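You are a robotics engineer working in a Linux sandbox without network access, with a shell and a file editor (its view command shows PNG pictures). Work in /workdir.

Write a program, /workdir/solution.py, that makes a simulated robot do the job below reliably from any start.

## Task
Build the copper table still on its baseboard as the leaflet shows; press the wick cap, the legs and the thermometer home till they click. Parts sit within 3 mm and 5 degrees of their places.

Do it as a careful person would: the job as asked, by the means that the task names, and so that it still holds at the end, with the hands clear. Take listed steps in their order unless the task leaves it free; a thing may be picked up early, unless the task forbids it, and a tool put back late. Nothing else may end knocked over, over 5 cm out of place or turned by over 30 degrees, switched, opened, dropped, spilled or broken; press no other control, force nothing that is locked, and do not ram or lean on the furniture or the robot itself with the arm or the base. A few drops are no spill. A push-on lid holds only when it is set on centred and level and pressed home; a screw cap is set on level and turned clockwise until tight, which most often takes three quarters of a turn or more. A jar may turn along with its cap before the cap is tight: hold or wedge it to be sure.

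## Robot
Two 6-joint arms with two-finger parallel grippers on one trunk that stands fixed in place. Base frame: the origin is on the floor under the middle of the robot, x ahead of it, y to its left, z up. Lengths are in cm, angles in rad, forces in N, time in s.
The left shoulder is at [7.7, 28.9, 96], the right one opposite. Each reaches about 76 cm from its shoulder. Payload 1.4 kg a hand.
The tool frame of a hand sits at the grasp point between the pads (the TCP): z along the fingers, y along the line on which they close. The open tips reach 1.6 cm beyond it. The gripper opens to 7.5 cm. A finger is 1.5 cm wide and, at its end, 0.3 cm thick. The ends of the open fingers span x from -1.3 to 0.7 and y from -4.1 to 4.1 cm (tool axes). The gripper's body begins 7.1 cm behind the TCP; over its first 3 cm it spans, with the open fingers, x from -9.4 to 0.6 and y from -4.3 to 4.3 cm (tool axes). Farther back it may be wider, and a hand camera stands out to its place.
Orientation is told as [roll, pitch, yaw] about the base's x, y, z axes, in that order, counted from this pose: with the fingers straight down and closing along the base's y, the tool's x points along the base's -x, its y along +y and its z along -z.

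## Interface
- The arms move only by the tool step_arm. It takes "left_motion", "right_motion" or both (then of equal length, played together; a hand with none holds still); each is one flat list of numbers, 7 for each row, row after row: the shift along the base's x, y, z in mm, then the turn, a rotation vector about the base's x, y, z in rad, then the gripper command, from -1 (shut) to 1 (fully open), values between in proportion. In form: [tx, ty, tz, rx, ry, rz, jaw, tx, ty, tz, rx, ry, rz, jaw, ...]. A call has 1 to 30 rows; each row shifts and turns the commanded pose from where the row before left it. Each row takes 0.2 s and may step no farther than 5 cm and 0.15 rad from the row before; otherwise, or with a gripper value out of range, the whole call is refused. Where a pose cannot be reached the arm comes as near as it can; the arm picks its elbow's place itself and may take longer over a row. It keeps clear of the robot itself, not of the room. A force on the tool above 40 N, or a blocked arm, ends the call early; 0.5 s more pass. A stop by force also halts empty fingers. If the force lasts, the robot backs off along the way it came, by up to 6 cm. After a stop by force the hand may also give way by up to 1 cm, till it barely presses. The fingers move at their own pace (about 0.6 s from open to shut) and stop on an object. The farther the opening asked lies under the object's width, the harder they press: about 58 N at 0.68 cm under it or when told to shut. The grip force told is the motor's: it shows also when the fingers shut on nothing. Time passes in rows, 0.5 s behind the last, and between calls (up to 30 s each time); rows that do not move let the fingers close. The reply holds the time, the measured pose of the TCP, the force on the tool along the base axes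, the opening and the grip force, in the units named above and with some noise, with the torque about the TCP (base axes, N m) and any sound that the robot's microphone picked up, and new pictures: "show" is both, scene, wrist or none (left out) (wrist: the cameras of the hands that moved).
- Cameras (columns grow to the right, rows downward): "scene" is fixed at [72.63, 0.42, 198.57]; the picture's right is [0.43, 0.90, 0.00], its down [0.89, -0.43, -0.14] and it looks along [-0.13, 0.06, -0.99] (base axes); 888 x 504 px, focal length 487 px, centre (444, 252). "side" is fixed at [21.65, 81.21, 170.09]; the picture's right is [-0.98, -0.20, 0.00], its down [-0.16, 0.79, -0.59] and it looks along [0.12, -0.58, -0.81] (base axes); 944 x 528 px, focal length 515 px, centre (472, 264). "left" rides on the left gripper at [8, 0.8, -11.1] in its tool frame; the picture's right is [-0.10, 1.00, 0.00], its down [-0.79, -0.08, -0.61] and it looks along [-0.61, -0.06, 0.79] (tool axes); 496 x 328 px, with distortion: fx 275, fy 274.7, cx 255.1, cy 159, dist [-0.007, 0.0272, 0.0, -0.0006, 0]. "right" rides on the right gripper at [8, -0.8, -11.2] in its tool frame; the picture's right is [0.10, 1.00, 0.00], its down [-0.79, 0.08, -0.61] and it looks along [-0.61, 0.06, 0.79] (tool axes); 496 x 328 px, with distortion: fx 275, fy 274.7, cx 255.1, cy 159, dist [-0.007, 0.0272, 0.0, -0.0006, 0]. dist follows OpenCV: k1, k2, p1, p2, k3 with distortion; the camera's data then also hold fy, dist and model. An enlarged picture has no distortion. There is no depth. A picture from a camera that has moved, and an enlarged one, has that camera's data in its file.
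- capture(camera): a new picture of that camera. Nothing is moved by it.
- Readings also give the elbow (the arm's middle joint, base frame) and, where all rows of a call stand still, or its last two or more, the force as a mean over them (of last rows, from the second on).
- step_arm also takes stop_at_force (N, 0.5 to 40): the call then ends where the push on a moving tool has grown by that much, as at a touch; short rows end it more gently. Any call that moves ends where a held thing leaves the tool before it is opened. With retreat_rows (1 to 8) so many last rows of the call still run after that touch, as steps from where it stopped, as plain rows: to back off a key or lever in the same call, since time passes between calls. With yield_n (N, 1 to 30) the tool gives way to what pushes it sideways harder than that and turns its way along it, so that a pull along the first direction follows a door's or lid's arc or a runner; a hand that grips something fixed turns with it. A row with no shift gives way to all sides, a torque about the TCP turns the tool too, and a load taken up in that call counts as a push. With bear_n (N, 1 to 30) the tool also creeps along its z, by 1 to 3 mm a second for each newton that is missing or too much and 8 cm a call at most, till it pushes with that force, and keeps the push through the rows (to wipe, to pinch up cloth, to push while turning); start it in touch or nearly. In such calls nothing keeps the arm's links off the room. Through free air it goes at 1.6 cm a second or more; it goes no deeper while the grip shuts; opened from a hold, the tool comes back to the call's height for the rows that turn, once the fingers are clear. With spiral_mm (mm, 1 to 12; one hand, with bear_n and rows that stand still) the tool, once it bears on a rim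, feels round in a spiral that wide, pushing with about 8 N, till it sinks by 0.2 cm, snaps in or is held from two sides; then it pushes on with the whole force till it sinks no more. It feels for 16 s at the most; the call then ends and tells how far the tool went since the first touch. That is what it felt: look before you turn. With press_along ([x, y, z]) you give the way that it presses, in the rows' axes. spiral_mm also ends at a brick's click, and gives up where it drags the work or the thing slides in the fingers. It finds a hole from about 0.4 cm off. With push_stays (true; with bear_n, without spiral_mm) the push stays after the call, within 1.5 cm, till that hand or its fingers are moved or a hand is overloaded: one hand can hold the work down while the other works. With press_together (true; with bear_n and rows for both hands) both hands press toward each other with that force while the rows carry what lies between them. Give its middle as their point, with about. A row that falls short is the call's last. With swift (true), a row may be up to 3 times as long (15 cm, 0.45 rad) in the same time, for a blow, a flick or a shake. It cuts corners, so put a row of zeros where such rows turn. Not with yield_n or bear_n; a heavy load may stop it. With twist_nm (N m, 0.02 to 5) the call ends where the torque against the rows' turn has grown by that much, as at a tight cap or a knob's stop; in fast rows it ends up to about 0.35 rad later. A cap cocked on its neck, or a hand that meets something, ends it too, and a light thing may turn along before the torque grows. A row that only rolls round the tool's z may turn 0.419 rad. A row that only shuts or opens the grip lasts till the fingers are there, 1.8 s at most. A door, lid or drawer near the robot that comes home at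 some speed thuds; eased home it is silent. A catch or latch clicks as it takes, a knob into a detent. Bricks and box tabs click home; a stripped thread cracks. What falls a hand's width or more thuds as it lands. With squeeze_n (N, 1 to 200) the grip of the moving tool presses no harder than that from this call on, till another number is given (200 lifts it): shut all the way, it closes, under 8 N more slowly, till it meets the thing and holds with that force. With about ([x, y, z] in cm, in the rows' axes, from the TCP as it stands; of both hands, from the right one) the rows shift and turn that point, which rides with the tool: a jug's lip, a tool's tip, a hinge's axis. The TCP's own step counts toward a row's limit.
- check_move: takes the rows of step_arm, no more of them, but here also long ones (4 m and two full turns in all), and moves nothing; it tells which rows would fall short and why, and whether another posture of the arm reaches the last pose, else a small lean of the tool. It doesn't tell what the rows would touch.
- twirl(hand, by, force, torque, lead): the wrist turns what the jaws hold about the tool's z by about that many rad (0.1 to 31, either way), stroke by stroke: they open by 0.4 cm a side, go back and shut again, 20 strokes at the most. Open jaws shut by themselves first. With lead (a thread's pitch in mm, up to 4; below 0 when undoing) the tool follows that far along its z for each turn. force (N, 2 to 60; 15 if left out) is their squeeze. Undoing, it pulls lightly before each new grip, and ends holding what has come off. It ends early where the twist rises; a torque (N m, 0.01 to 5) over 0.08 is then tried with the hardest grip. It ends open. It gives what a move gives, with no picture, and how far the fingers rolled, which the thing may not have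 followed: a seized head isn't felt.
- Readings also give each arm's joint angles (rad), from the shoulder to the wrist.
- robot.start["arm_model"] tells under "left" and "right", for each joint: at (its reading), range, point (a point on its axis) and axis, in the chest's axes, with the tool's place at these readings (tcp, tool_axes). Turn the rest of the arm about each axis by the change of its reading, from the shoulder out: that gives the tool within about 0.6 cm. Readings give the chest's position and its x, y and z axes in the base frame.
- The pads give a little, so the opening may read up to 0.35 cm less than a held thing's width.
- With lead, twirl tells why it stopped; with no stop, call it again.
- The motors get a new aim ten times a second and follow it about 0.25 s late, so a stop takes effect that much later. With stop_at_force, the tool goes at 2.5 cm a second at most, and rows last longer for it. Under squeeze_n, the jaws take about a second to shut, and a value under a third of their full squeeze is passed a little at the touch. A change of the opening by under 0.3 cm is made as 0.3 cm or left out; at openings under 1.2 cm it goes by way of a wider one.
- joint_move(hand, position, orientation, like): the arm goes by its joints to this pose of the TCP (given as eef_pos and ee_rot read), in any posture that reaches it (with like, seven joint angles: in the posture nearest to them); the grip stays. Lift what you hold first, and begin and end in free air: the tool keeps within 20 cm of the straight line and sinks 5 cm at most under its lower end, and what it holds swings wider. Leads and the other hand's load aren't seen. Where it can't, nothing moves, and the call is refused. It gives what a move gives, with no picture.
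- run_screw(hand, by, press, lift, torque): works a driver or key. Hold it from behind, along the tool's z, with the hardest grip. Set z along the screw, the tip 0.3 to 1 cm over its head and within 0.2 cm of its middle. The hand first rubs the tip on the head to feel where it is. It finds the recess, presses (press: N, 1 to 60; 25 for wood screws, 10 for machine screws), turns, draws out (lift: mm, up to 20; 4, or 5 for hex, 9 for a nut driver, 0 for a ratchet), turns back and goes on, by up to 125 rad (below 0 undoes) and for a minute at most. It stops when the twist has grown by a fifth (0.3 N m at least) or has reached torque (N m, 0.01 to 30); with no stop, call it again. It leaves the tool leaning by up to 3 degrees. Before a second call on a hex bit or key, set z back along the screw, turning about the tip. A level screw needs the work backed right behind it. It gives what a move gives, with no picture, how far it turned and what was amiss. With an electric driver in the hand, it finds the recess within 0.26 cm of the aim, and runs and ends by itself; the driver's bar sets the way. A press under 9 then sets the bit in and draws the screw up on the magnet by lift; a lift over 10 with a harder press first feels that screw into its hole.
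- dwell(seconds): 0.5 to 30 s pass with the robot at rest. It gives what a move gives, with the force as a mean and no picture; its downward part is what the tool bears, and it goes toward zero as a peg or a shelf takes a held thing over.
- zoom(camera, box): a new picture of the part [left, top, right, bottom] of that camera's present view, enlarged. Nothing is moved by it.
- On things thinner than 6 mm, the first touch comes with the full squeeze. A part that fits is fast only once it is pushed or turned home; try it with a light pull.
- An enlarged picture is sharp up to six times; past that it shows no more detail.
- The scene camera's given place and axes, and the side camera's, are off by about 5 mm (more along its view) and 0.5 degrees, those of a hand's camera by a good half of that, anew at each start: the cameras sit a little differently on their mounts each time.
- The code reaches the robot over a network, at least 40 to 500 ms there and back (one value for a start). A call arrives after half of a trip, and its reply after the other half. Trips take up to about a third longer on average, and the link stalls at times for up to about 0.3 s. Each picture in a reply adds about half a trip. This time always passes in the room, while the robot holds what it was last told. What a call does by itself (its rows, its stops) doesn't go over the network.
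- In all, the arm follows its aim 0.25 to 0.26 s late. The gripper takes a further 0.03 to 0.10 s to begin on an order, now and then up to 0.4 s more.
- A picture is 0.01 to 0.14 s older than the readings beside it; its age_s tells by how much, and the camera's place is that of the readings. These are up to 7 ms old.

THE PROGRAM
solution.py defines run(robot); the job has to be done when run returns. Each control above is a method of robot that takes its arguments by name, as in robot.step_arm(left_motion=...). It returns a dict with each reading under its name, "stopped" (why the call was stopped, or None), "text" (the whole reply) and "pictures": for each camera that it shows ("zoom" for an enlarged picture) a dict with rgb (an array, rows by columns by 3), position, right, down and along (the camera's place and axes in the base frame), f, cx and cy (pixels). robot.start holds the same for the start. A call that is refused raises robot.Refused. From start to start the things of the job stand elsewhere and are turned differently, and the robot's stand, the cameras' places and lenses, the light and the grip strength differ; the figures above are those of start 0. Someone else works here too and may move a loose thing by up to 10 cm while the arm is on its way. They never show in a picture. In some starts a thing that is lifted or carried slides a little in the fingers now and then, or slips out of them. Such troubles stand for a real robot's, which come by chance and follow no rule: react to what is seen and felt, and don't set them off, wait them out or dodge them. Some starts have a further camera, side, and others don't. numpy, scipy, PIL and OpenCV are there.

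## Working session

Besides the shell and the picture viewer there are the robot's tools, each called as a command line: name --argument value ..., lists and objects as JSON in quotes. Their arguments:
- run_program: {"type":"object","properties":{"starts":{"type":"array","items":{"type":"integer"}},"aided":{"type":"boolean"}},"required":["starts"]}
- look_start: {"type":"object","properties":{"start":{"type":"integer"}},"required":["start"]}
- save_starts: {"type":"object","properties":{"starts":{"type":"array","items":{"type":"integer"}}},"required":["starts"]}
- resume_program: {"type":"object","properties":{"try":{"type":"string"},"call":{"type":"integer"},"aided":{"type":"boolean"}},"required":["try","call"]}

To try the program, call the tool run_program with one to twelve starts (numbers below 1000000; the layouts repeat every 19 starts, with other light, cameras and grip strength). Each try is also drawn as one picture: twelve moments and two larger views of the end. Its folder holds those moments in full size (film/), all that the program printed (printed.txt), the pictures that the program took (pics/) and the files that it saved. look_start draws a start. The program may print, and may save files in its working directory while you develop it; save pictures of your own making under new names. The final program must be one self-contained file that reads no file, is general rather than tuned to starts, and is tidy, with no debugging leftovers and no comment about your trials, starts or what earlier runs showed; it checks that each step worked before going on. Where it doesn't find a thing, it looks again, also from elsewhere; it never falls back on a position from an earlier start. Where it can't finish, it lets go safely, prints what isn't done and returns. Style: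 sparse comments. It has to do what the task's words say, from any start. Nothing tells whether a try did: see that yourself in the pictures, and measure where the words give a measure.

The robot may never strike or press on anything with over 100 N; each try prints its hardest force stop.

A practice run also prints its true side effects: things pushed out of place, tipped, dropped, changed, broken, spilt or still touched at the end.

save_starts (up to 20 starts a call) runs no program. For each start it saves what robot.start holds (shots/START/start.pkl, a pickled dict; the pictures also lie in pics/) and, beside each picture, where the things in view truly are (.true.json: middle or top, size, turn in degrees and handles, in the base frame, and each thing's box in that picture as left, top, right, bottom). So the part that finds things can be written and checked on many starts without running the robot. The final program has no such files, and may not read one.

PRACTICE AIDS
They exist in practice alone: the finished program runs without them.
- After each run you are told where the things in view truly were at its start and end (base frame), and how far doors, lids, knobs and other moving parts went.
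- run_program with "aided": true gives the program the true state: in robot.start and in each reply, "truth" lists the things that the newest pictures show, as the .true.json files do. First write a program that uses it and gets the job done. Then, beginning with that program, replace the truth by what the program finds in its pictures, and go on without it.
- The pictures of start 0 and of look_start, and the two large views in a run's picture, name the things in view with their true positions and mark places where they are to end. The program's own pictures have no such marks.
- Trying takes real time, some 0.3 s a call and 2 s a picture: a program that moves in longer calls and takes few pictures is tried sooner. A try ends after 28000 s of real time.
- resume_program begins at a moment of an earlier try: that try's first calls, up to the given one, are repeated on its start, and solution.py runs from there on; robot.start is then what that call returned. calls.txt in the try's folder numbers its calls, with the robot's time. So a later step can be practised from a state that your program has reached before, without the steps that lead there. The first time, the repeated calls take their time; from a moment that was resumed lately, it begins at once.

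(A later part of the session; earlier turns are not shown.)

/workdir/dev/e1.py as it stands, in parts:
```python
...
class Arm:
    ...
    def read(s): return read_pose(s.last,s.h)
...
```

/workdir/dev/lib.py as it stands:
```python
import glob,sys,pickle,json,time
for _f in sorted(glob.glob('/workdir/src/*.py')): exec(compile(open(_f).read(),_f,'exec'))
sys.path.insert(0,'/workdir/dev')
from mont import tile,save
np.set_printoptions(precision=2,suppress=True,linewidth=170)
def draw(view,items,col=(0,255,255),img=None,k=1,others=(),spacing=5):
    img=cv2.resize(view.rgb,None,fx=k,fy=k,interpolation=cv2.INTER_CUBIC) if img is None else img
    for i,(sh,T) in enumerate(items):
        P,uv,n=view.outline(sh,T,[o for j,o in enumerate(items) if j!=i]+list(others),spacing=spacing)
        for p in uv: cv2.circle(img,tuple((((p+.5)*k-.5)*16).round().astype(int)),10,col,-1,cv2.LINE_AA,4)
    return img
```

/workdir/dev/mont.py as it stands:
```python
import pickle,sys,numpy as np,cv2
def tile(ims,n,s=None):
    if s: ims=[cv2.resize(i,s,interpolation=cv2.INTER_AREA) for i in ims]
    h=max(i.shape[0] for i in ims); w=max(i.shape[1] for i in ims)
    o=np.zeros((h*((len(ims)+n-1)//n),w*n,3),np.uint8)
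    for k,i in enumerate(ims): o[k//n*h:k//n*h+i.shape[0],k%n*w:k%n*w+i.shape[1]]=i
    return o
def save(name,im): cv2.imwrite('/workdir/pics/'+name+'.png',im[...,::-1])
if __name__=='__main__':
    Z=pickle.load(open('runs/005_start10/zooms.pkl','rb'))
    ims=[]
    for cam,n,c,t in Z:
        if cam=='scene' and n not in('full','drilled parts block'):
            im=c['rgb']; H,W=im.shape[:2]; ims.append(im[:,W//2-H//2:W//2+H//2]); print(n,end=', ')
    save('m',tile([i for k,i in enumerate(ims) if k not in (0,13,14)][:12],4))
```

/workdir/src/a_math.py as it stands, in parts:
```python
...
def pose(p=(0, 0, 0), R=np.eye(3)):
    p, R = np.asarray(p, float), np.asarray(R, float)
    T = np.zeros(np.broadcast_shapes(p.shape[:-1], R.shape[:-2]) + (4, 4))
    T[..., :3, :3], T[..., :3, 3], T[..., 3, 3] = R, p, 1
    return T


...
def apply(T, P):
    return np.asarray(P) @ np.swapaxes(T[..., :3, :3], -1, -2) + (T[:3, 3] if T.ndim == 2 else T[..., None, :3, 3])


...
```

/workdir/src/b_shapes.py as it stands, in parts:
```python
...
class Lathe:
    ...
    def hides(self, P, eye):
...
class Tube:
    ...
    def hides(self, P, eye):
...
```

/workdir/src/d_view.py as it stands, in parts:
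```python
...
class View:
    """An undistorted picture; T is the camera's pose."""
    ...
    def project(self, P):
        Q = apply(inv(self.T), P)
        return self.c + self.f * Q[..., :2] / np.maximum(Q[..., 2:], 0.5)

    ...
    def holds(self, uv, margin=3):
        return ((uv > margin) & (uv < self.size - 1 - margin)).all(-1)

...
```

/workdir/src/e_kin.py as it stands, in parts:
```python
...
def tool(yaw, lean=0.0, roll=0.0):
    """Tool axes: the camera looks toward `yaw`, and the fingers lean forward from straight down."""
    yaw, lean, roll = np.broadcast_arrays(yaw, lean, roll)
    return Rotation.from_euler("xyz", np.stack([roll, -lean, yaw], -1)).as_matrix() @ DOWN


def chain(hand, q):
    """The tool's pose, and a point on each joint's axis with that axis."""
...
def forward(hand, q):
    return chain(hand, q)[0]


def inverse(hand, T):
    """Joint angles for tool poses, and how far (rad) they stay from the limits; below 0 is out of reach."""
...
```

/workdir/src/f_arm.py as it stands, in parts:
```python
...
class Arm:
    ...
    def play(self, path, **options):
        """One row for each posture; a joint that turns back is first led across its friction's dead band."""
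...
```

```bash
cd /workdir; cat > dev/t.py <<'E'
exec(open('/workdir/dev/lib.py').read())
gx,gy=np.meshgrid(np.arange(20,84,3),np.arange(-60,66,3)); Gd=np.c_[gx.ravel(),gy.ravel(),np.full(gx.size,76)]
for s in range(19):
    st=pickle.load(open(f'shots/{s}/start.pkl','rb')); print(s,end=' ')
    for cam in ('scene','side'):
        v=View(st['pictures'][cam]); inside=v.holds(v.project(Gd)); print(cam,v.eye.round(),v.size,'px/cm %.1f'%(v.f/norm(v.eye-[50,0,74])),'in %.2f'%inside.mean(),end=' ')
        if cam=='scene':
          for h,sg in zip(HANDS,(1,-1)):
            o=[]
            for yaw in (.8,1.2,1.6,2.0):
                q=np.array([sg*yaw,-.25,1.95,1.3,0,0]); T,P,A=chain(h,q)
                o.append(Tube([ROOT[h]-[0,0,8],*P[1:5],apply(T,[-4.4,0,-3])],5.5).hides(Gd,v.eye).mean())
            print(np.round(o,2),end=' ')
    print()
print(forward('left',np.array([1.2,-.25,1.95,1.3,0,0])), inverse('left',pose([14,50,99],tool(1.2))))
E
python dev/t.py
```

```text
0 scene [ 73.   0. 199.] [888 504] px/cm 3.8 in 1.00 [0. 0. 0. 0.] [0. 0. 0. 0.] side [ 22.  81. 170.] [944 528] px/cm 4.0 in 1.00 
1 scene [ 27.  24. 189.] [888 504] px/cm 4.1 in 0.98 [0.02 0.   0.   0.  ] [0. 0. 0. 0.] side [ 70.  76. 162.] [944 528] px/cm 4.5 in 0.95 
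2 scene [ 72.   1. 187.] [888 504] px/cm 5.5 in 0.80 [0. 0. 0. 0.] [0. 0. 0. 0.] side [ -7. -81. 149.] [944 528] px/cm 5.8 in 0.99 
3 scene [ 20.  -1. 192.] [888 504] px/cm 5.3 in 0.97 [0.01 0.   0.   0.  ] [0.01 0.   0.   0.  ] side [ 73.  84. 149.] [944 528] px/cm 6.3 in 0.88 
4 scene [ 16.  19. 194.] [888 504] px/cm 3.9 in 0.99 [0.02 0.   0.   0.  ] [0. 0. 0. 0.] side [ 17. -57. 177.] [944 528] px/cm 5.9 in 0.89 
5 scene [ 19.  32. 183.] [888 504] px/cm 3.7 in 0.98 [0.03 0.   0.   0.  ] [0. 0. 0. 0.] side [ 56.  76. 145.] [944 528] px/cm 5.6 in 0.88 
6 scene [ 31.  22. 190.] [888 504] px/cm 4.7 in 0.92 [0.01 0.   0.   0.  ] [0. 0. 0. 0.] side [ 79.  75. 155.] [944 528] px/cm 5.2 in 0.95 
7 scene [  7.  40. 221.] [888 504] px/cm 3.7 in 0.99 [0.04 0.01 0.   0.  ] [0. 0. 0. 0.] side [ 79. -53. 171.] [944 528] px/cm 4.0 in 0.96 
8 scene [ -3.  20. 226.] [888 504] px/cm 4.0 in 1.00 [0.05 0.02 0.   0.  ] [0.01 0.   0.   0.  ] side [-24. -82. 234.] [944 528] px/cm 3.7 in 1.00 
9 scene [ 24.  34. 191.] [888 504] px/cm 3.8 in 0.99 [0.02 0.   0.   0.  ] [0. 0. 0. 0.] side [ 82.  63. 161.] [944 528] px/cm 5.9 in 0.91 
10 scene [ 74.  82. 145.] [888 504] px/cm 5.8 in 0.90 [0. 0. 0. 0.] [0. 0. 0. 0.] side [-17.  76. 145.] [944 528] px/cm 5.6 in 0.99 
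11 scene [  3. -35. 215.] [888 504] px/cm 4.5 in 0.98 [0.01 0.   0.   0.  ] [0.04 0.02 0.   0.  ] side [ 69. -57. 168.] [944 528] px/cm 4.2 in 0.96 
12 scene [ 24.  80. 160.] [888 504] px/cm 5.1 in 0.90 [0.06 0.   0.   0.  ] [0. 0. 0. 0.] side [ 56. -96. 152.] [944 528] px/cm 4.8 in 1.00 
13 scene [ 42.  21. 189.] [888 504] px/cm 3.4 in 1.00 [0. 0. 0. 0.] [0. 0. 0. 0.] side [ 14. -63. 147.] [944 528] px/cm 6.7 in 0.86 
14 scene [ 19.  23. 185.] [888 504] px/cm 4.1 in 0.96 [0.02 0.   0.   0.  ] [0. 0. 0. 0.] side [ 73.  69. 145.] [944 528] px/cm 6.7 in 0.77 
15 scene [ 15.   9. 202.] [888 504] px/cm 3.3 in 1.00 [0.02 0.   0.   0.  ] [0.01 0.   0.   0.  ] side [ 51.  67. 176.] [944 528] px/cm 4.5 in 0.91 
16 scene [ 13. -19. 184.] [888 504] px/cm 5.8 in 0.78 [0. 0. 0. 0.] [0.02 0.   0.   0.  ] side [ 27.  78. 148.] [944 528] px/cm 5.6 in 0.90 
17 scene [ 25.  21. 184.] [888 504] px/cm 4.8 in 0.91 [0.02 0.   0.   0.  ] [0. 0. 0. 0.] side [ 81. -48. 165.] [944 528] px/cm 5.7 in 0.82 
18 scene [  7.  22. 217.] [888 504] px/cm 4.6 in 0.98 [0.04 0.01 0.   0.  ] [0.01 0.   0.   0.  ] side [ 11.  73. 150.] [944 528] px/cm 5.4 in 0.92 
[[-0.36 -0.93  0.05 13.09]
 [-0.92  0.36  0.13 48.24]
 [-0.14 -0.   -0.99 99.98]
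 [ 0.    0.    0.    1.  ]] (array([ 1.19, -0.05,  1.83,  1.36,  0.  , -0.01]), np.float64(0.17899559964849643))
```

```bash
cd /workdir; cat > solution.py <<'E'
exec(open('/workdir/dev/lib.py').read())
KICK=.004
def enc(p): return {**p,'rgb':cv2.imencode('.png',p['rgb'])[1]}
def run(robot):
    A={h:Arm(robot,h) for h in HANDS}; out={}
    def goto(a,q,**k):
        n=int(np.abs(q-a.q).max()/.07)+2; u=np.linspace(0,1,n+1)[1:,None]; a.play(np.r_[a.q+(q-a.q)*u,[q]],**k)
    park=lambda sg:np.array([sg*1.45,-.25,1.95,1.3,0,0])
    for h,sg in zip(HANDS,(1,-1)):
        out[h]=[]
        for yaw in (-.55,.35):
            goto(A[h],inverse(h,pose(ROOT[h]+[27*np.cos(yaw),27*sg*np.sin(yaw),6],tool(sg*yaw,.25)))[0],show='wrist')
            out[h].append((enc(A[h].reply['pictures'][h]),enc(robot.zoom(camera=h,box=[88,0,408,212])['pictures']['zoom'])))
        goto(A[h],park(sg))
    z=robot.zoom(camera='left',box=[200,20,300,220])['pictures']['zoom']; print(z['rgb'].shape,z['f'],z['cx'],z['cy'])
    truth={}
    gx,gy=np.meshgrid(np.arange(14,90,2),np.arange(-64,72,2)); Gd=np.c_[gx.ravel(),gy.ravel(),np.full(gx.size,76)]
    for cam in ('scene','side'):
        if cam not in robot.start['pictures']: continue
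        r=robot.capture(camera=cam); p=r['pictures'][cam]; out[cam]=[enc(p)]; out[cam+'truth']=r['truth']
        v=View(p); uv=v.project(Gd); w,h=v.size//3
        for i in range(3):
            for j in range(3):
                if ((uv>[i*w,j*h])&(uv<[i*w+w,j*h+h])).all(1).any():
                    out[cam].append(enc(robot.zoom(camera=cam,box=[int(x) for x in (i*w,j*h,i*w+w,j*h+h)])['pictures']['zoom']))
    pickle.dump(out,open('mosaic.pkl','wb'))
E
df -h /workdir | tail -1; du -sh runs
```

```text
/dev/vda        252G  2.1G   80G   3% /
599M	runs
```

run_program --starts '[19,20,21,22,23,24,25,26,27,28]' --aided true

```text
start 19: the program ran to its end; ended at 36 s after 26 calls; force stops 0; side effects: none; picture: runs/011_start19/film.png
truly, at the start (base frame, cm): still baseboard middle [48.0, 10.0, 78.4], turned -90.0 degrees; spirit burner middle [61.3, 15.0, 75.8], turned 80.0 degrees; stand ring middle [44.3, 39.3, 75.9], turned -88.0 degrees; copper boiler middle [28.9, 20.4, 78.4], turned -106.0 degrees; herb sieve middle [41.3, 58.7, 76.8], turned 163.0 degrees; onion head middle [43.6, -18.8, 78.9], turned -97.0 degrees; receiving glass middle [62.5, -20.2, 76.3], turned 81.0 degrees; copper cooler middle [31.6, -15.3, 77.9], turned -27.0 degrees; copper coil middle [80.7, -34.8, 76.6], turned 130.0 degrees; wick cap middle [33.0, -2.2, 75.3], turned -42.0 degrees; stand leg middle [54.7, -15.8, 79.6], turned -95.0 degrees; stand leg middle [54.4, -19.3, 79.6], turned -95.0 degrees; stand leg middle [54.1, -22.8, 79.6], turned -95.0 degrees; dial thermometer middle [62.5, 2.4, 75.8], turned -168.0 degrees; ring rest middle [44.3, 39.3, 74.9], turned -108.0 degrees; drilled parts block middle [53.9, -25.0, 75.1], turned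 -95.0 degrees
truly, at the end (base frame, cm): still baseboard middle [48.0, 10.0, 78.4], turned -90.0 degrees; spirit burner middle [61.3, 15.0, 75.8], turned 80.0 degrees; stand ring middle [44.3, 39.3, 75.9], turned -88.0 degrees; copper boiler middle [28.9, 20.4, 78.4], turned -106.0 degrees; herb sieve middle [41.3, 58.7, 76.8], turned 163.0 degrees; onion head middle [43.6, -18.8, 78.9], turned -97.0 degrees; receiving glass middle [62.5, -20.2, 76.3], turned 81.0 degrees; copper cooler middle [31.6, -15.3, 77.9], turned -27.0 degrees; copper coil middle [80.7, -34.8, 76.6], turned 130.0 degrees; wick cap middle [33.0, -2.2, 75.3], turned -42.0 degrees; stand leg middle [54.7, -15.8, 79.6], turned -95.0 degrees; stand leg middle [54.4, -19.3, 79.6], turned -95.0 degrees; stand leg middle [54.1, -22.8, 79.6], turned -95.0 degrees; dial thermometer middle [62.5, 2.4, 75.8], turned -168.0 degrees
(324, 496, 3) 445.5 256.2 225.2

start 20: the program ran to its end; ended at 34 s after 29 calls; force stops 0; side effects: none; picture: runs/011_start20/film.png
truly, at the start (base frame, cm): still baseboard middle [55.6, 9.1, 78.4], turned -93.0 degrees; spirit burner middle [39.3, -4.9, 75.8], turned 151.0 degrees; stand ring middle [64.3, 38.4, 75.9], turned -66.0 degrees; copper boiler middle [44.1, 40.9, 78.4], turned -1.0 degrees; herb sieve middle [42.9, 56.0, 76.8], turned -7.0 degrees; onion head middle [51.8, -20.2, 78.9], turned -92.0 degrees; receiving glass middle [42.1, -29.9, 76.3], turned 64.0 degrees; copper cooler middle [39.9, -18.2, 77.9], turned -40.0 degrees; copper coil middle [41.1, -35.0, 76.6], turned -69.0 degrees; wick cap middle [45.1, 31.2, 75.3], turned -51.0 degrees; stand leg middle [64.5, -12.5, 79.6], turned -90.0 degrees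; stand leg middle [64.5, -16.0, 79.6], turned -90.0 degrees; stand leg middle [64.5, -19.5, 79.6], turned -90.0 degrees; dial thermometer middle [75.4, -22.3, 75.8], turned 21.0 degrees; ring rest middle [64.3, 38.4, 74.9], turned -86.0 degrees
truly, at the end (base frame, cm): still baseboard middle [55.6, 9.1, 78.4], turned -93.0 degrees; spirit burner middle [39.3, -4.9, 75.8], turned 151.0 degrees; stand ring middle [64.3, 38.4, 75.9], turned -66.0 degrees; copper boiler middle [44.1, 40.9, 78.4], turned -1.0 degrees; herb sieve middle [42.9, 56.0, 76.8], turned -7.0 degrees; onion head middle [51.8, -20.2, 78.9], turned -92.0 degrees; receiving glass middle [42.1, -29.9, 76.3], turned 64.0 degrees; copper cooler middle [39.9, -18.2, 77.9], turned -40.0 degrees; copper coil middle [41.1, -35.0, 76.6], turned -69.0 degrees; wick cap middle [45.1, 31.2, 75.3], turned -51.0 degrees; stand leg middle [64.5, -12.5, 79.6], turned -90.0 degrees; stand leg middle [64.5, -16.0, 79.6], turned -90.0 degrees; stand leg middle [64.5, -19.5, 79.6], turned -90.0 degrees; dial thermometer middle [75.4, -22.3, 75.8], turned 21.0 degrees
(324, 496, 3) 445.5 256.2 225.2

start 21: the program ran to its end; ended at 26 s after 29 calls; force stops 0; side effects: none; picture: runs/011_start21/film.png
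truly, at the start (base frame, cm): still baseboard middle [46.1, -4.2, 78.4], turned -99.0 degrees; spirit burner middle [31.1, 10.1, 75.8], turned -118.0 degrees; stand ring middle [51.4, 24.2, 75.9], turned -94.0 degrees; copper boiler middle [35.7, 29.8, 78.4], turned 61.0 degrees; herb sieve middle [33.3, 42.3, 76.8], turned -61.0 degrees; onion head middle [37.0, -31.6, 78.9], turned -93.0 degrees; receiving glass middle [23.5, 1.3, 76.3], turned 110.0 degrees; copper cooler middle [25.4, -34.6, 77.9], turned 128.0 degrees; copper coil middle [59.4, -44.2, 76.6], turned 139.0 degrees; wick cap middle [31.9, -3.6, 75.3], turned 37.0 degrees; stand leg middle [49.4, -26.0, 79.6], turned -90.0 degrees; stand leg middle [49.4, -29.5, 79.6], turned -90.0 degrees; stand leg middle [49.4, -33.0, 79.6], turned -90.0 degrees; dial thermometer middle [39.7, -54.5, 75.8], turned -89.0 degrees; drilled parts block middle [49.4, -35.2, 75.1], turned -90.0 degrees; ring rest middle [51.4, 24.2, 74.9], turned -114.0 degrees
truly, at the end (base frame, cm): still baseboard middle [46.1, -4.2, 78.4], turned -99.0 degrees; spirit burner middle [31.1, 10.1, 75.8], turned -118.0 degrees; stand ring middle [51.4, 24.2, 75.9], turned -94.0 degrees; copper boiler middle [35.7, 29.8, 78.4], turned 61.0 degrees; herb sieve middle [33.3, 42.3, 76.8], turned -61.0 degrees; onion head middle [37.0, -31.6, 78.9], turned -93.0 degrees; receiving glass middle [23.5, 1.3, 76.3], turned 110.0 degrees; copper cooler middle [25.4, -34.6, 77.9], turned 128.0 degrees; copper coil middle [59.4, -44.2, 76.6], turned 139.0 degrees; wick cap middle [31.9, -3.6, 75.3], turned 37.0 degrees; stand leg middle [49.4, -26.0, 79.6], turned -90.0 degrees; stand leg middle [49.4, -29.5, 79.6], turned -90.0 degrees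; stand leg middle [49.4, -33.0, 79.6], turned -90.0 degrees; dial thermometer middle [39.7, -54.5, 75.8], turned -89.0 degrees
(324, 496, 3) 445.5 256.2 225.2

start 22: the program ran to its end; ended at 26 s after 28 calls; force stops 0; side effects: none; picture: runs/011_start22/film.png
truly, at the start (base frame, cm): still baseboard middle [53.0, 5.0, 78.4], turned -90.0 degrees; spirit burner middle [38.0, 13.6, 75.8], turned -131.0 degrees; stand ring middle [52.1, 38.6, 75.9], turned -73.0 degrees; copper boiler middle [36.1, 46.4, 78.4], turned -6.0 degrees; herb sieve middle [33.0, 25.6, 76.8], turned -3.0 degrees; onion head middle [45.9, -27.2, 78.9], turned -86.0 degrees; receiving glass middle [36.7, -1.6, 76.3], turned -38.0 degrees; copper cooler middle [34.2, -20.6, 77.9], turned 25.0 degrees; copper coil middle [72.3, -36.8, 76.6], turned 3.0 degrees; wick cap middle [66.8, 8.2, 75.3], turned 5.0 degrees; stand leg middle [56.4, -21.8, 79.6], turned -88.0 degrees; stand leg middle [56.5, -25.3, 79.6], turned -88.0 degrees; stand leg middle [56.6, -28.8, 79.6], turned -88.0 degrees; dial thermometer middle [65.4, -2.0, 75.8], turned 131.0 degrees; ring rest middle [52.1, 38.6, 74.9], turned -93.0 degrees; drilled parts block middle [56.7, -31.0, 75.1], turned -88.0 degrees
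truly, at the end (base frame, cm): still baseboard middle [53.0, 5.0, 78.4], turned -90.0 degrees; spirit burner middle [38.0, 13.6, 75.8], turned -131.0 degrees; stand ring middle [52.1, 38.6, 75.9], turned -73.0 degrees; copper boiler middle [36.1, 46.4, 78.4], turned -6.0 degrees; herb sieve middle [33.0, 25.6, 76.8], turned -3.0 degrees; onion head middle [45.9, -27.2, 78.9], turned -86.0 degrees; receiving glass middle [36.7, -1.6, 76.3], turned -38.0 degrees; copper cooler middle [34.2, -20.6, 77.9], turned 25.0 degrees; copper coil middle [72.3, -36.8, 76.6], turned 3.0 degrees; wick cap middle [66.8, 8.2, 75.3], turned 5.0 degrees; stand leg middle [56.4, -21.8, 79.6], turned -88.0 degrees; stand leg middle [56.5, -25.3, 79.6], turned -88.0 degrees; stand leg middle [56.6, -28.8, 79.6], turned -88.0 degrees; dial thermometer middle [65.4, -2.0, 75.8], turned 131.0 degrees
(324, 496, 3) 445.5 256.2 225.2

start 23: the program ran to its end; ended at 27 s after 30 calls; force stops 0; side effects: none; picture: runs/011_start23/film.png
truly, at the start (base frame, cm): still baseboard middle [49.0, -1.0, 78.4], turned -92.0 degrees; spirit burner middle [29.4, 15.2, 75.8], turned 63.0 degrees; stand ring middle [49.1, 31.1, 75.9], turned -52.0 degrees; copper boiler middle [30.4, 30.9, 78.4], turned -139.0 degrees; herb sieve middle [34.0, 49.6, 76.8], turned -167.0 degrees; onion head middle [40.0, -32.3, 78.9], turned -93.0 degrees; receiving glass middle [35.6, -0.3, 76.3], turned -68.0 degrees; copper cooler middle [33.6, -13.7, 77.9], turned 160.0 degrees; copper coil middle [68.4, -39.7, 76.6], turned -134.0 degrees; wick cap middle [61.6, -10.4, 75.3], turned 167.0 degrees; stand leg middle [52.3, -22.7, 79.6], turned -83.0 degrees; stand leg middle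 [52.7, -26.2, 79.6], turned -83.0 degrees; stand leg middle [53.1, -29.6, 79.6], turned -83.0 degrees; dial thermometer middle [57.1, -22.2, 76.2], turned 30.0 degrees; ring rest middle [49.1, 31.1, 74.9], turned -72.0 degrees; drilled parts block middle [53.4, -31.9, 75.1], turned -83.0 degrees
truly, at the end (base frame, cm): still baseboard middle [49.0, -1.0, 78.4], turned -92.0 degrees; spirit burner middle [29.4, 15.2, 75.8], turned 63.0 degrees; stand ring middle [49.1, 31.1, 75.9], turned -52.0 degrees; copper boiler middle [30.4, 30.9, 78.4], turned -139.0 degrees; herb sieve middle [34.0, 49.6, 76.8], turned -167.0 degrees; onion head middle [40.0, -32.3, 78.9], turned -93.0 degrees; receiving glass middle [35.6, -0.3, 76.3], turned -68.0 degrees; copper cooler middle [33.6, -13.7, 77.9], turned 160.0 degrees; copper coil middle [68.4, -39.7, 76.6], turned -134.0 degrees; wick cap middle [61.6, -10.4, 75.3], turned 167.0 degrees; stand leg middle [52.3, -22.7, 79.6], turned -83.0 degrees; stand leg middle [52.7, -26.2, 79.6], turned -83.0 degrees; stand leg middle [53.1, -29.6, 79.6], turned -83.0 degrees; dial thermometer middle [57.1, -22.2, 76.2], turned 30.0 degrees
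(324, 496, 3) 445.5 256.2 225.2

start 24: the program ran to its end; ended at 27 s after 28 calls; force stops 0; side effects: none; picture: runs/011_start24/film.png
truly, at the start (base frame, cm): still baseboard middle [38.7, 1.8, 78.4], turned -86.0 degrees; spirit burner middle [23.0, -11.4, 75.8], turned -84.0 degrees; stand ring middle [51.6, 27.4, 75.9], turned -87.0 degrees; copper boiler middle [29.1, 40.9, 78.4], turned 97.0 degrees; herb sieve middle [47.2, 44.1, 76.8], turned 43.0 degrees; onion head middle [37.3, -25.3, 78.9], turned -88.0 degrees; receiving glass middle [53.5, 3.4, 76.3], turned 26.0 degrees; copper cooler middle [38.3, -44.2, 77.9], turned -173.0 degrees; copper coil middle [34.9, -41.8, 76.6], turned 111.0 degrees; wick cap middle [22.2, 15.1, 75.3], turned -132.0 degrees; stand leg middle [48.4, -20.7, 79.6], turned -86.0 degrees; stand leg middle [48.6, -24.2, 79.6], turned -86.0 degrees; stand leg middle [48.9, -27.7, 79.6], turned -86.0 degrees; dial thermometer middle [25.0, -24.3, 75.8], turned 153.0 degrees; ring rest middle [51.6, 27.4, 74.9], turned -107.0 degrees; drilled parts block middle [49.1, -29.9, 75.1], turned -86.0 degrees
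truly, at the end (base frame, cm): still baseboard middle [38.7, 1.8, 78.4], turned -86.0 degrees; spirit burner middle [23.0, -11.4, 75.8], turned -84.0 degrees; stand ring middle [51.6, 27.4, 75.9], turned -87.0 degrees; copper boiler middle [29.1, 40.9, 78.4], turned 97.0 degrees; herb sieve middle [47.2, 44.1, 76.8], turned 43.0 degrees; onion head middle [37.3, -25.3, 78.9], turned -88.0 degrees; receiving glass middle [53.5, 3.4, 76.3], turned 26.0 degrees; copper cooler middle [38.3, -44.2, 77.9], turned -173.0 degrees; copper coil middle [34.9, -41.8, 76.6], turned 111.0 degrees; wick cap middle [22.2, 15.1, 75.3], turned -132.0 degrees; stand leg middle [48.4, -20.7, 79.6], turned -86.0 degrees; stand leg middle [48.6, -24.2, 79.6], turned -86.0 degrees; stand leg middle [48.9, -27.7, 79.6], turned -86.0 degrees; dial thermometer middle [25.0, -24.3, 75.8], turned 153.0 degrees
(324, 496, 3) 445.5 256.2 225.2

start 25: the program ran to its end; ended at 24 s after 30 calls; force stops 0; side effects: none; picture: runs/011_start25/film.png
truly, at the start (base frame, cm): still baseboard middle [52.9, 12.3, 78.4], turned -89.0 degrees; spirit burner middle [38.0, 10.3, 75.8], turned -156.0 degrees; stand ring middle [54.8, 38.2, 75.9], turned -97.0 degrees; copper boiler middle [38.0, 32.0, 78.4], turned 81.0 degrees; herb sieve middle [50.0, 56.0, 76.8], turned -174.0 degrees; onion head middle [48.8, -18.1, 78.9], turned -81.0 degrees; receiving glass middle [35.0, -5.2, 76.3], turned 87.0 degrees; copper cooler middle [35.8, -18.7, 77.9], turned -71.0 degrees; copper coil middle [62.2, -5.4, 76.6], turned -14.0 degrees; wick cap middle [37.6, 2.7, 75.3], turned 148.0 degrees; stand leg middle [69.9, -16.4, 79.6], turned -117.0 degrees; stand leg middle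 [68.3, -19.5, 79.6], turned -117.0 degrees; stand leg middle [66.7, -22.6, 79.6], turned -117.0 degrees; dial thermometer middle [48.0, -32.4, 75.8], turned -43.0 degrees; ring rest middle [54.8, 38.2, 74.9], turned -117.0 degrees
truly, at the end (base frame, cm): still baseboard middle [52.9, 12.3, 78.4], turned -89.0 degrees; spirit burner middle [38.0, 10.3, 75.8], turned -156.0 degrees; stand ring middle [54.8, 38.2, 75.9], turned -97.0 degrees; copper boiler middle [38.0, 32.0, 78.4], turned 81.0 degrees; herb sieve middle [50.0, 56.0, 76.8], turned -174.0 degrees; onion head middle [48.8, -18.1, 78.9], turned -81.0 degrees; receiving glass middle [35.0, -5.2, 76.3], turned 87.0 degrees; copper cooler middle [35.8, -18.7, 77.9], turned -71.0 degrees; copper coil middle [62.2, -5.4, 76.6], turned -14.0 degrees; wick cap middle [37.6, 2.7, 75.3], turned 148.0 degrees; stand leg middle [69.9, -16.4, 79.6], turned -117.0 degrees; stand leg middle [68.3, -19.5, 79.6], turned -117.0 degrees; stand leg middle [66.7, -22.6, 79.6], turned -117.0 degrees; dial thermometer middle [48.0, -32.4, 75.8], turned -43.0 degrees
(324, 496, 3) 445.5 256.2 225.2

start 26: the program ran to its end; ended at 26 s after 30 calls; force stops 0; side effects: none; picture: runs/011_start26/film.png
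truly, at the start (base frame, cm): still baseboard middle [41.4, 1.8, 78.4], turned 83.0 degrees; spirit burner middle [37.9, 26.9, 75.8], turned -15.0 degrees; stand ring middle [54.7, 32.8, 75.9], turned -59.0 degrees; copper boiler middle [33.1, 45.3, 78.4], turned 101.0 degrees; herb sieve middle [27.0, 20.9, 76.8], turned 62.0 degrees; onion head middle [35.4, -28.3, 78.9], turned -121.0 degrees; receiving glass middle [62.5, -8.7, 76.3], turned -31.0 degrees; copper cooler middle [39.2, -45.5, 77.9], turned -80.0 degrees; copper coil middle [44.4, -48.0, 76.6], turned 115.0 degrees; wick cap middle [28.3, 5.1, 75.3], turned -39.0 degrees; stand leg middle [56.0, -22.2, 79.6], turned -93.0 degrees; stand leg middle [55.9, -25.7, 79.6], turned -93.0 degrees; stand leg middle [55.7, -29.2, 79.6], turned -93.0 degrees; dial thermometer middle [69.3, -34.9, 75.8], turned -106.0 degrees; drilled parts block middle [55.6, -31.4, 75.1], turned -93.0 degrees
truly, at the end (base frame, cm): still baseboard middle [41.4, 1.8, 78.4], turned 83.0 degrees; spirit burner middle [37.9, 26.9, 75.8], turned -15.0 degrees; stand ring middle [54.7, 32.8, 75.9], turned -59.0 degrees; copper boiler middle [33.1, 45.3, 78.4], turned 101.0 degrees; herb sieve middle [27.0, 20.9, 76.8], turned 62.0 degrees; onion head middle [35.4, -28.3, 78.9], turned -121.0 degrees; receiving glass middle [62.5, -8.7, 76.3], turned -31.0 degrees; copper cooler middle [39.2, -45.5, 77.9], turned -80.0 degrees; copper coil middle [44.4, -48.0, 76.6], turned 115.0 degrees; wick cap middle [28.3, 5.1, 75.3], turned -39.0 degrees; stand leg middle [56.0, -22.2, 79.6], turned -93.0 degrees; stand leg middle [55.9, -25.7, 79.6], turned -93.0 degrees; stand leg middle [55.7, -29.2, 79.6], turned -93.0 degrees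; dial thermometer middle [69.3, -34.9, 75.8], turned -106.0 degrees
(324, 496, 3) 445.5 256.2 225.2

start 27: the program ran to its end; ended at 28 s after 26 calls; force stops 0; side effects: none; picture: runs/011_start27/film.png
truly, at the start (base frame, cm): still baseboard middle [44.4, 3.4, 78.4], turned 176.0 degrees; spirit burner middle [30.2, 32.2, 75.8], turned -146.0 degrees; stand ring middle [48.4, 37.1, 75.9], turned -103.0 degrees; copper boiler middle [29.3, 48.5, 78.4], turned 80.0 degrees; herb sieve middle [49.5, 57.8, 76.8], turned -170.0 degrees; onion head middle [30.4, -15.5, 78.9], turned -89.0 degrees; receiving glass middle [23.1, 3.7, 76.3], turned 151.0 degrees; copper cooler middle [35.2, -30.4, 77.9], turned -27.0 degrees; copper coil middle [78.7, -25.0, 76.6], turned 152.0 degrees; wick cap middle [43.3, 17.0, 75.3], turned -2.0 degrees; stand leg middle [52.4, -10.6, 79.6], turned -74.0 degrees; stand leg middle [53.4, -14.0, 79.6], turned -74.0 degrees; stand leg middle [54.3, -17.4, 79.6], turned -74.0 degrees; dial thermometer middle [55.1, -35.4, 75.8], turned 0.0 degrees; ring rest middle [48.4, 37.1, 74.9], turned -123.0 degrees; leaflet middle [72.5, 17.3, 87.3], turned -89.0 degrees
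truly, at the end (base frame, cm): still baseboard middle [44.4, 3.4, 78.4], turned 176.0 degrees; spirit burner middle [30.2, 32.2, 75.8], turned -146.0 degrees; stand ring middle [48.4, 37.1, 75.9], turned -103.0 degrees; copper boiler middle [29.3, 48.5, 78.4], turned 80.0 degrees; herb sieve middle [49.5, 57.8, 76.8], turned -170.0 degrees; onion head middle [30.4, -15.5, 78.9], turned -89.0 degrees; receiving glass middle [23.1, 3.7, 76.3], turned 151.0 degrees; copper cooler middle [35.2, -30.4, 77.9], turned -27.0 degrees; copper coil middle [78.7, -25.0, 76.6], turned 152.0 degrees; wick cap middle [43.3, 17.0, 75.3], turned -2.0 degrees; stand leg middle [52.4, -10.6, 79.6], turned -74.0 degrees; stand leg middle [53.4, -14.0, 79.6], turned -74.0 degrees; stand leg middle [54.3, -17.4, 79.6], turned -74.0 degrees; dial thermometer middle [55.1, -35.4, 75.8], turned 0.0 degrees
(324, 496, 3) 445.5 256.2 225.2

start 28: the program ran to its end; ended at 30 s after 30 calls; force stops 0; side effects: none; picture: runs/011_start28/film.png
truly, at the start (base frame, cm): still baseboard middle [46.7, 1.6, 78.4], turned -88.0 degrees; spirit burner middle [55.6, 44.2, 75.8], turned 169.0 degrees; stand ring middle [56.9, 29.1, 75.9], turned -95.0 degrees; copper boiler middle [34.4, 28.9, 78.4], turned 147.0 degrees; herb sieve middle [34.4, 48.1, 76.8], turned -5.0 degrees; onion head middle [42.7, -26.9, 78.9], turned -101.0 degrees; receiving glass middle [60.8, -9.8, 76.3], turned 30.0 degrees; copper cooler middle [29.1, -33.2, 77.9], turned -177.0 degrees; copper coil middle [54.2, -58.7, 76.6], turned 88.0 degrees; wick cap middle [29.8, 18.3, 75.3], turned 174.0 degrees; stand leg middle [53.7, -21.3, 79.6], turned -76.0 degrees; stand leg middle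 [54.5, -24.7, 79.6], turned -76.0 degrees; stand leg middle [55.4, -28.1, 79.6], turned -76.0 degrees; dial thermometer middle [29.8, -12.2, 75.8], turned 55.0 degrees; ring rest middle [56.9, 29.1, 74.9], turned -115.0 degrees; drilled parts block middle [55.9, -30.3, 75.1], turned -76.0 degrees
truly, at the end (base frame, cm): still baseboard middle [46.7, 1.6, 78.4], turned -88.0 degrees; spirit burner middle [55.6, 44.2, 75.8], turned 169.0 degrees; stand ring middle [56.9, 29.1, 75.9], turned -95.0 degrees; copper boiler middle [34.4, 28.9, 78.4], turned 147.0 degrees; herb sieve middle [34.4, 48.1, 76.8], turned -5.0 degrees; onion head middle [42.7, -26.9, 78.9], turned -101.0 degrees; receiving glass middle [60.8, -9.8, 76.3], turned 30.0 degrees; copper cooler middle [29.1, -33.2, 77.9], turned -177.0 degrees; copper coil middle [54.2, -58.7, 76.6], turned 88.0 degrees; wick cap middle [29.8, 18.3, 75.3], turned 174.0 degrees; stand leg middle [53.7, -21.3, 79.6], turned -76.0 degrees; stand leg middle [54.5, -24.7, 79.6], turned -76.0 degrees; stand leg middle [55.4, -28.1, 79.6], turned -76.0 degrees; dial thermometer middle [29.8, -12.2, 75.8], turned 55.0 degrees
(324, 496, 3) 445.5 256.2 225.2
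```

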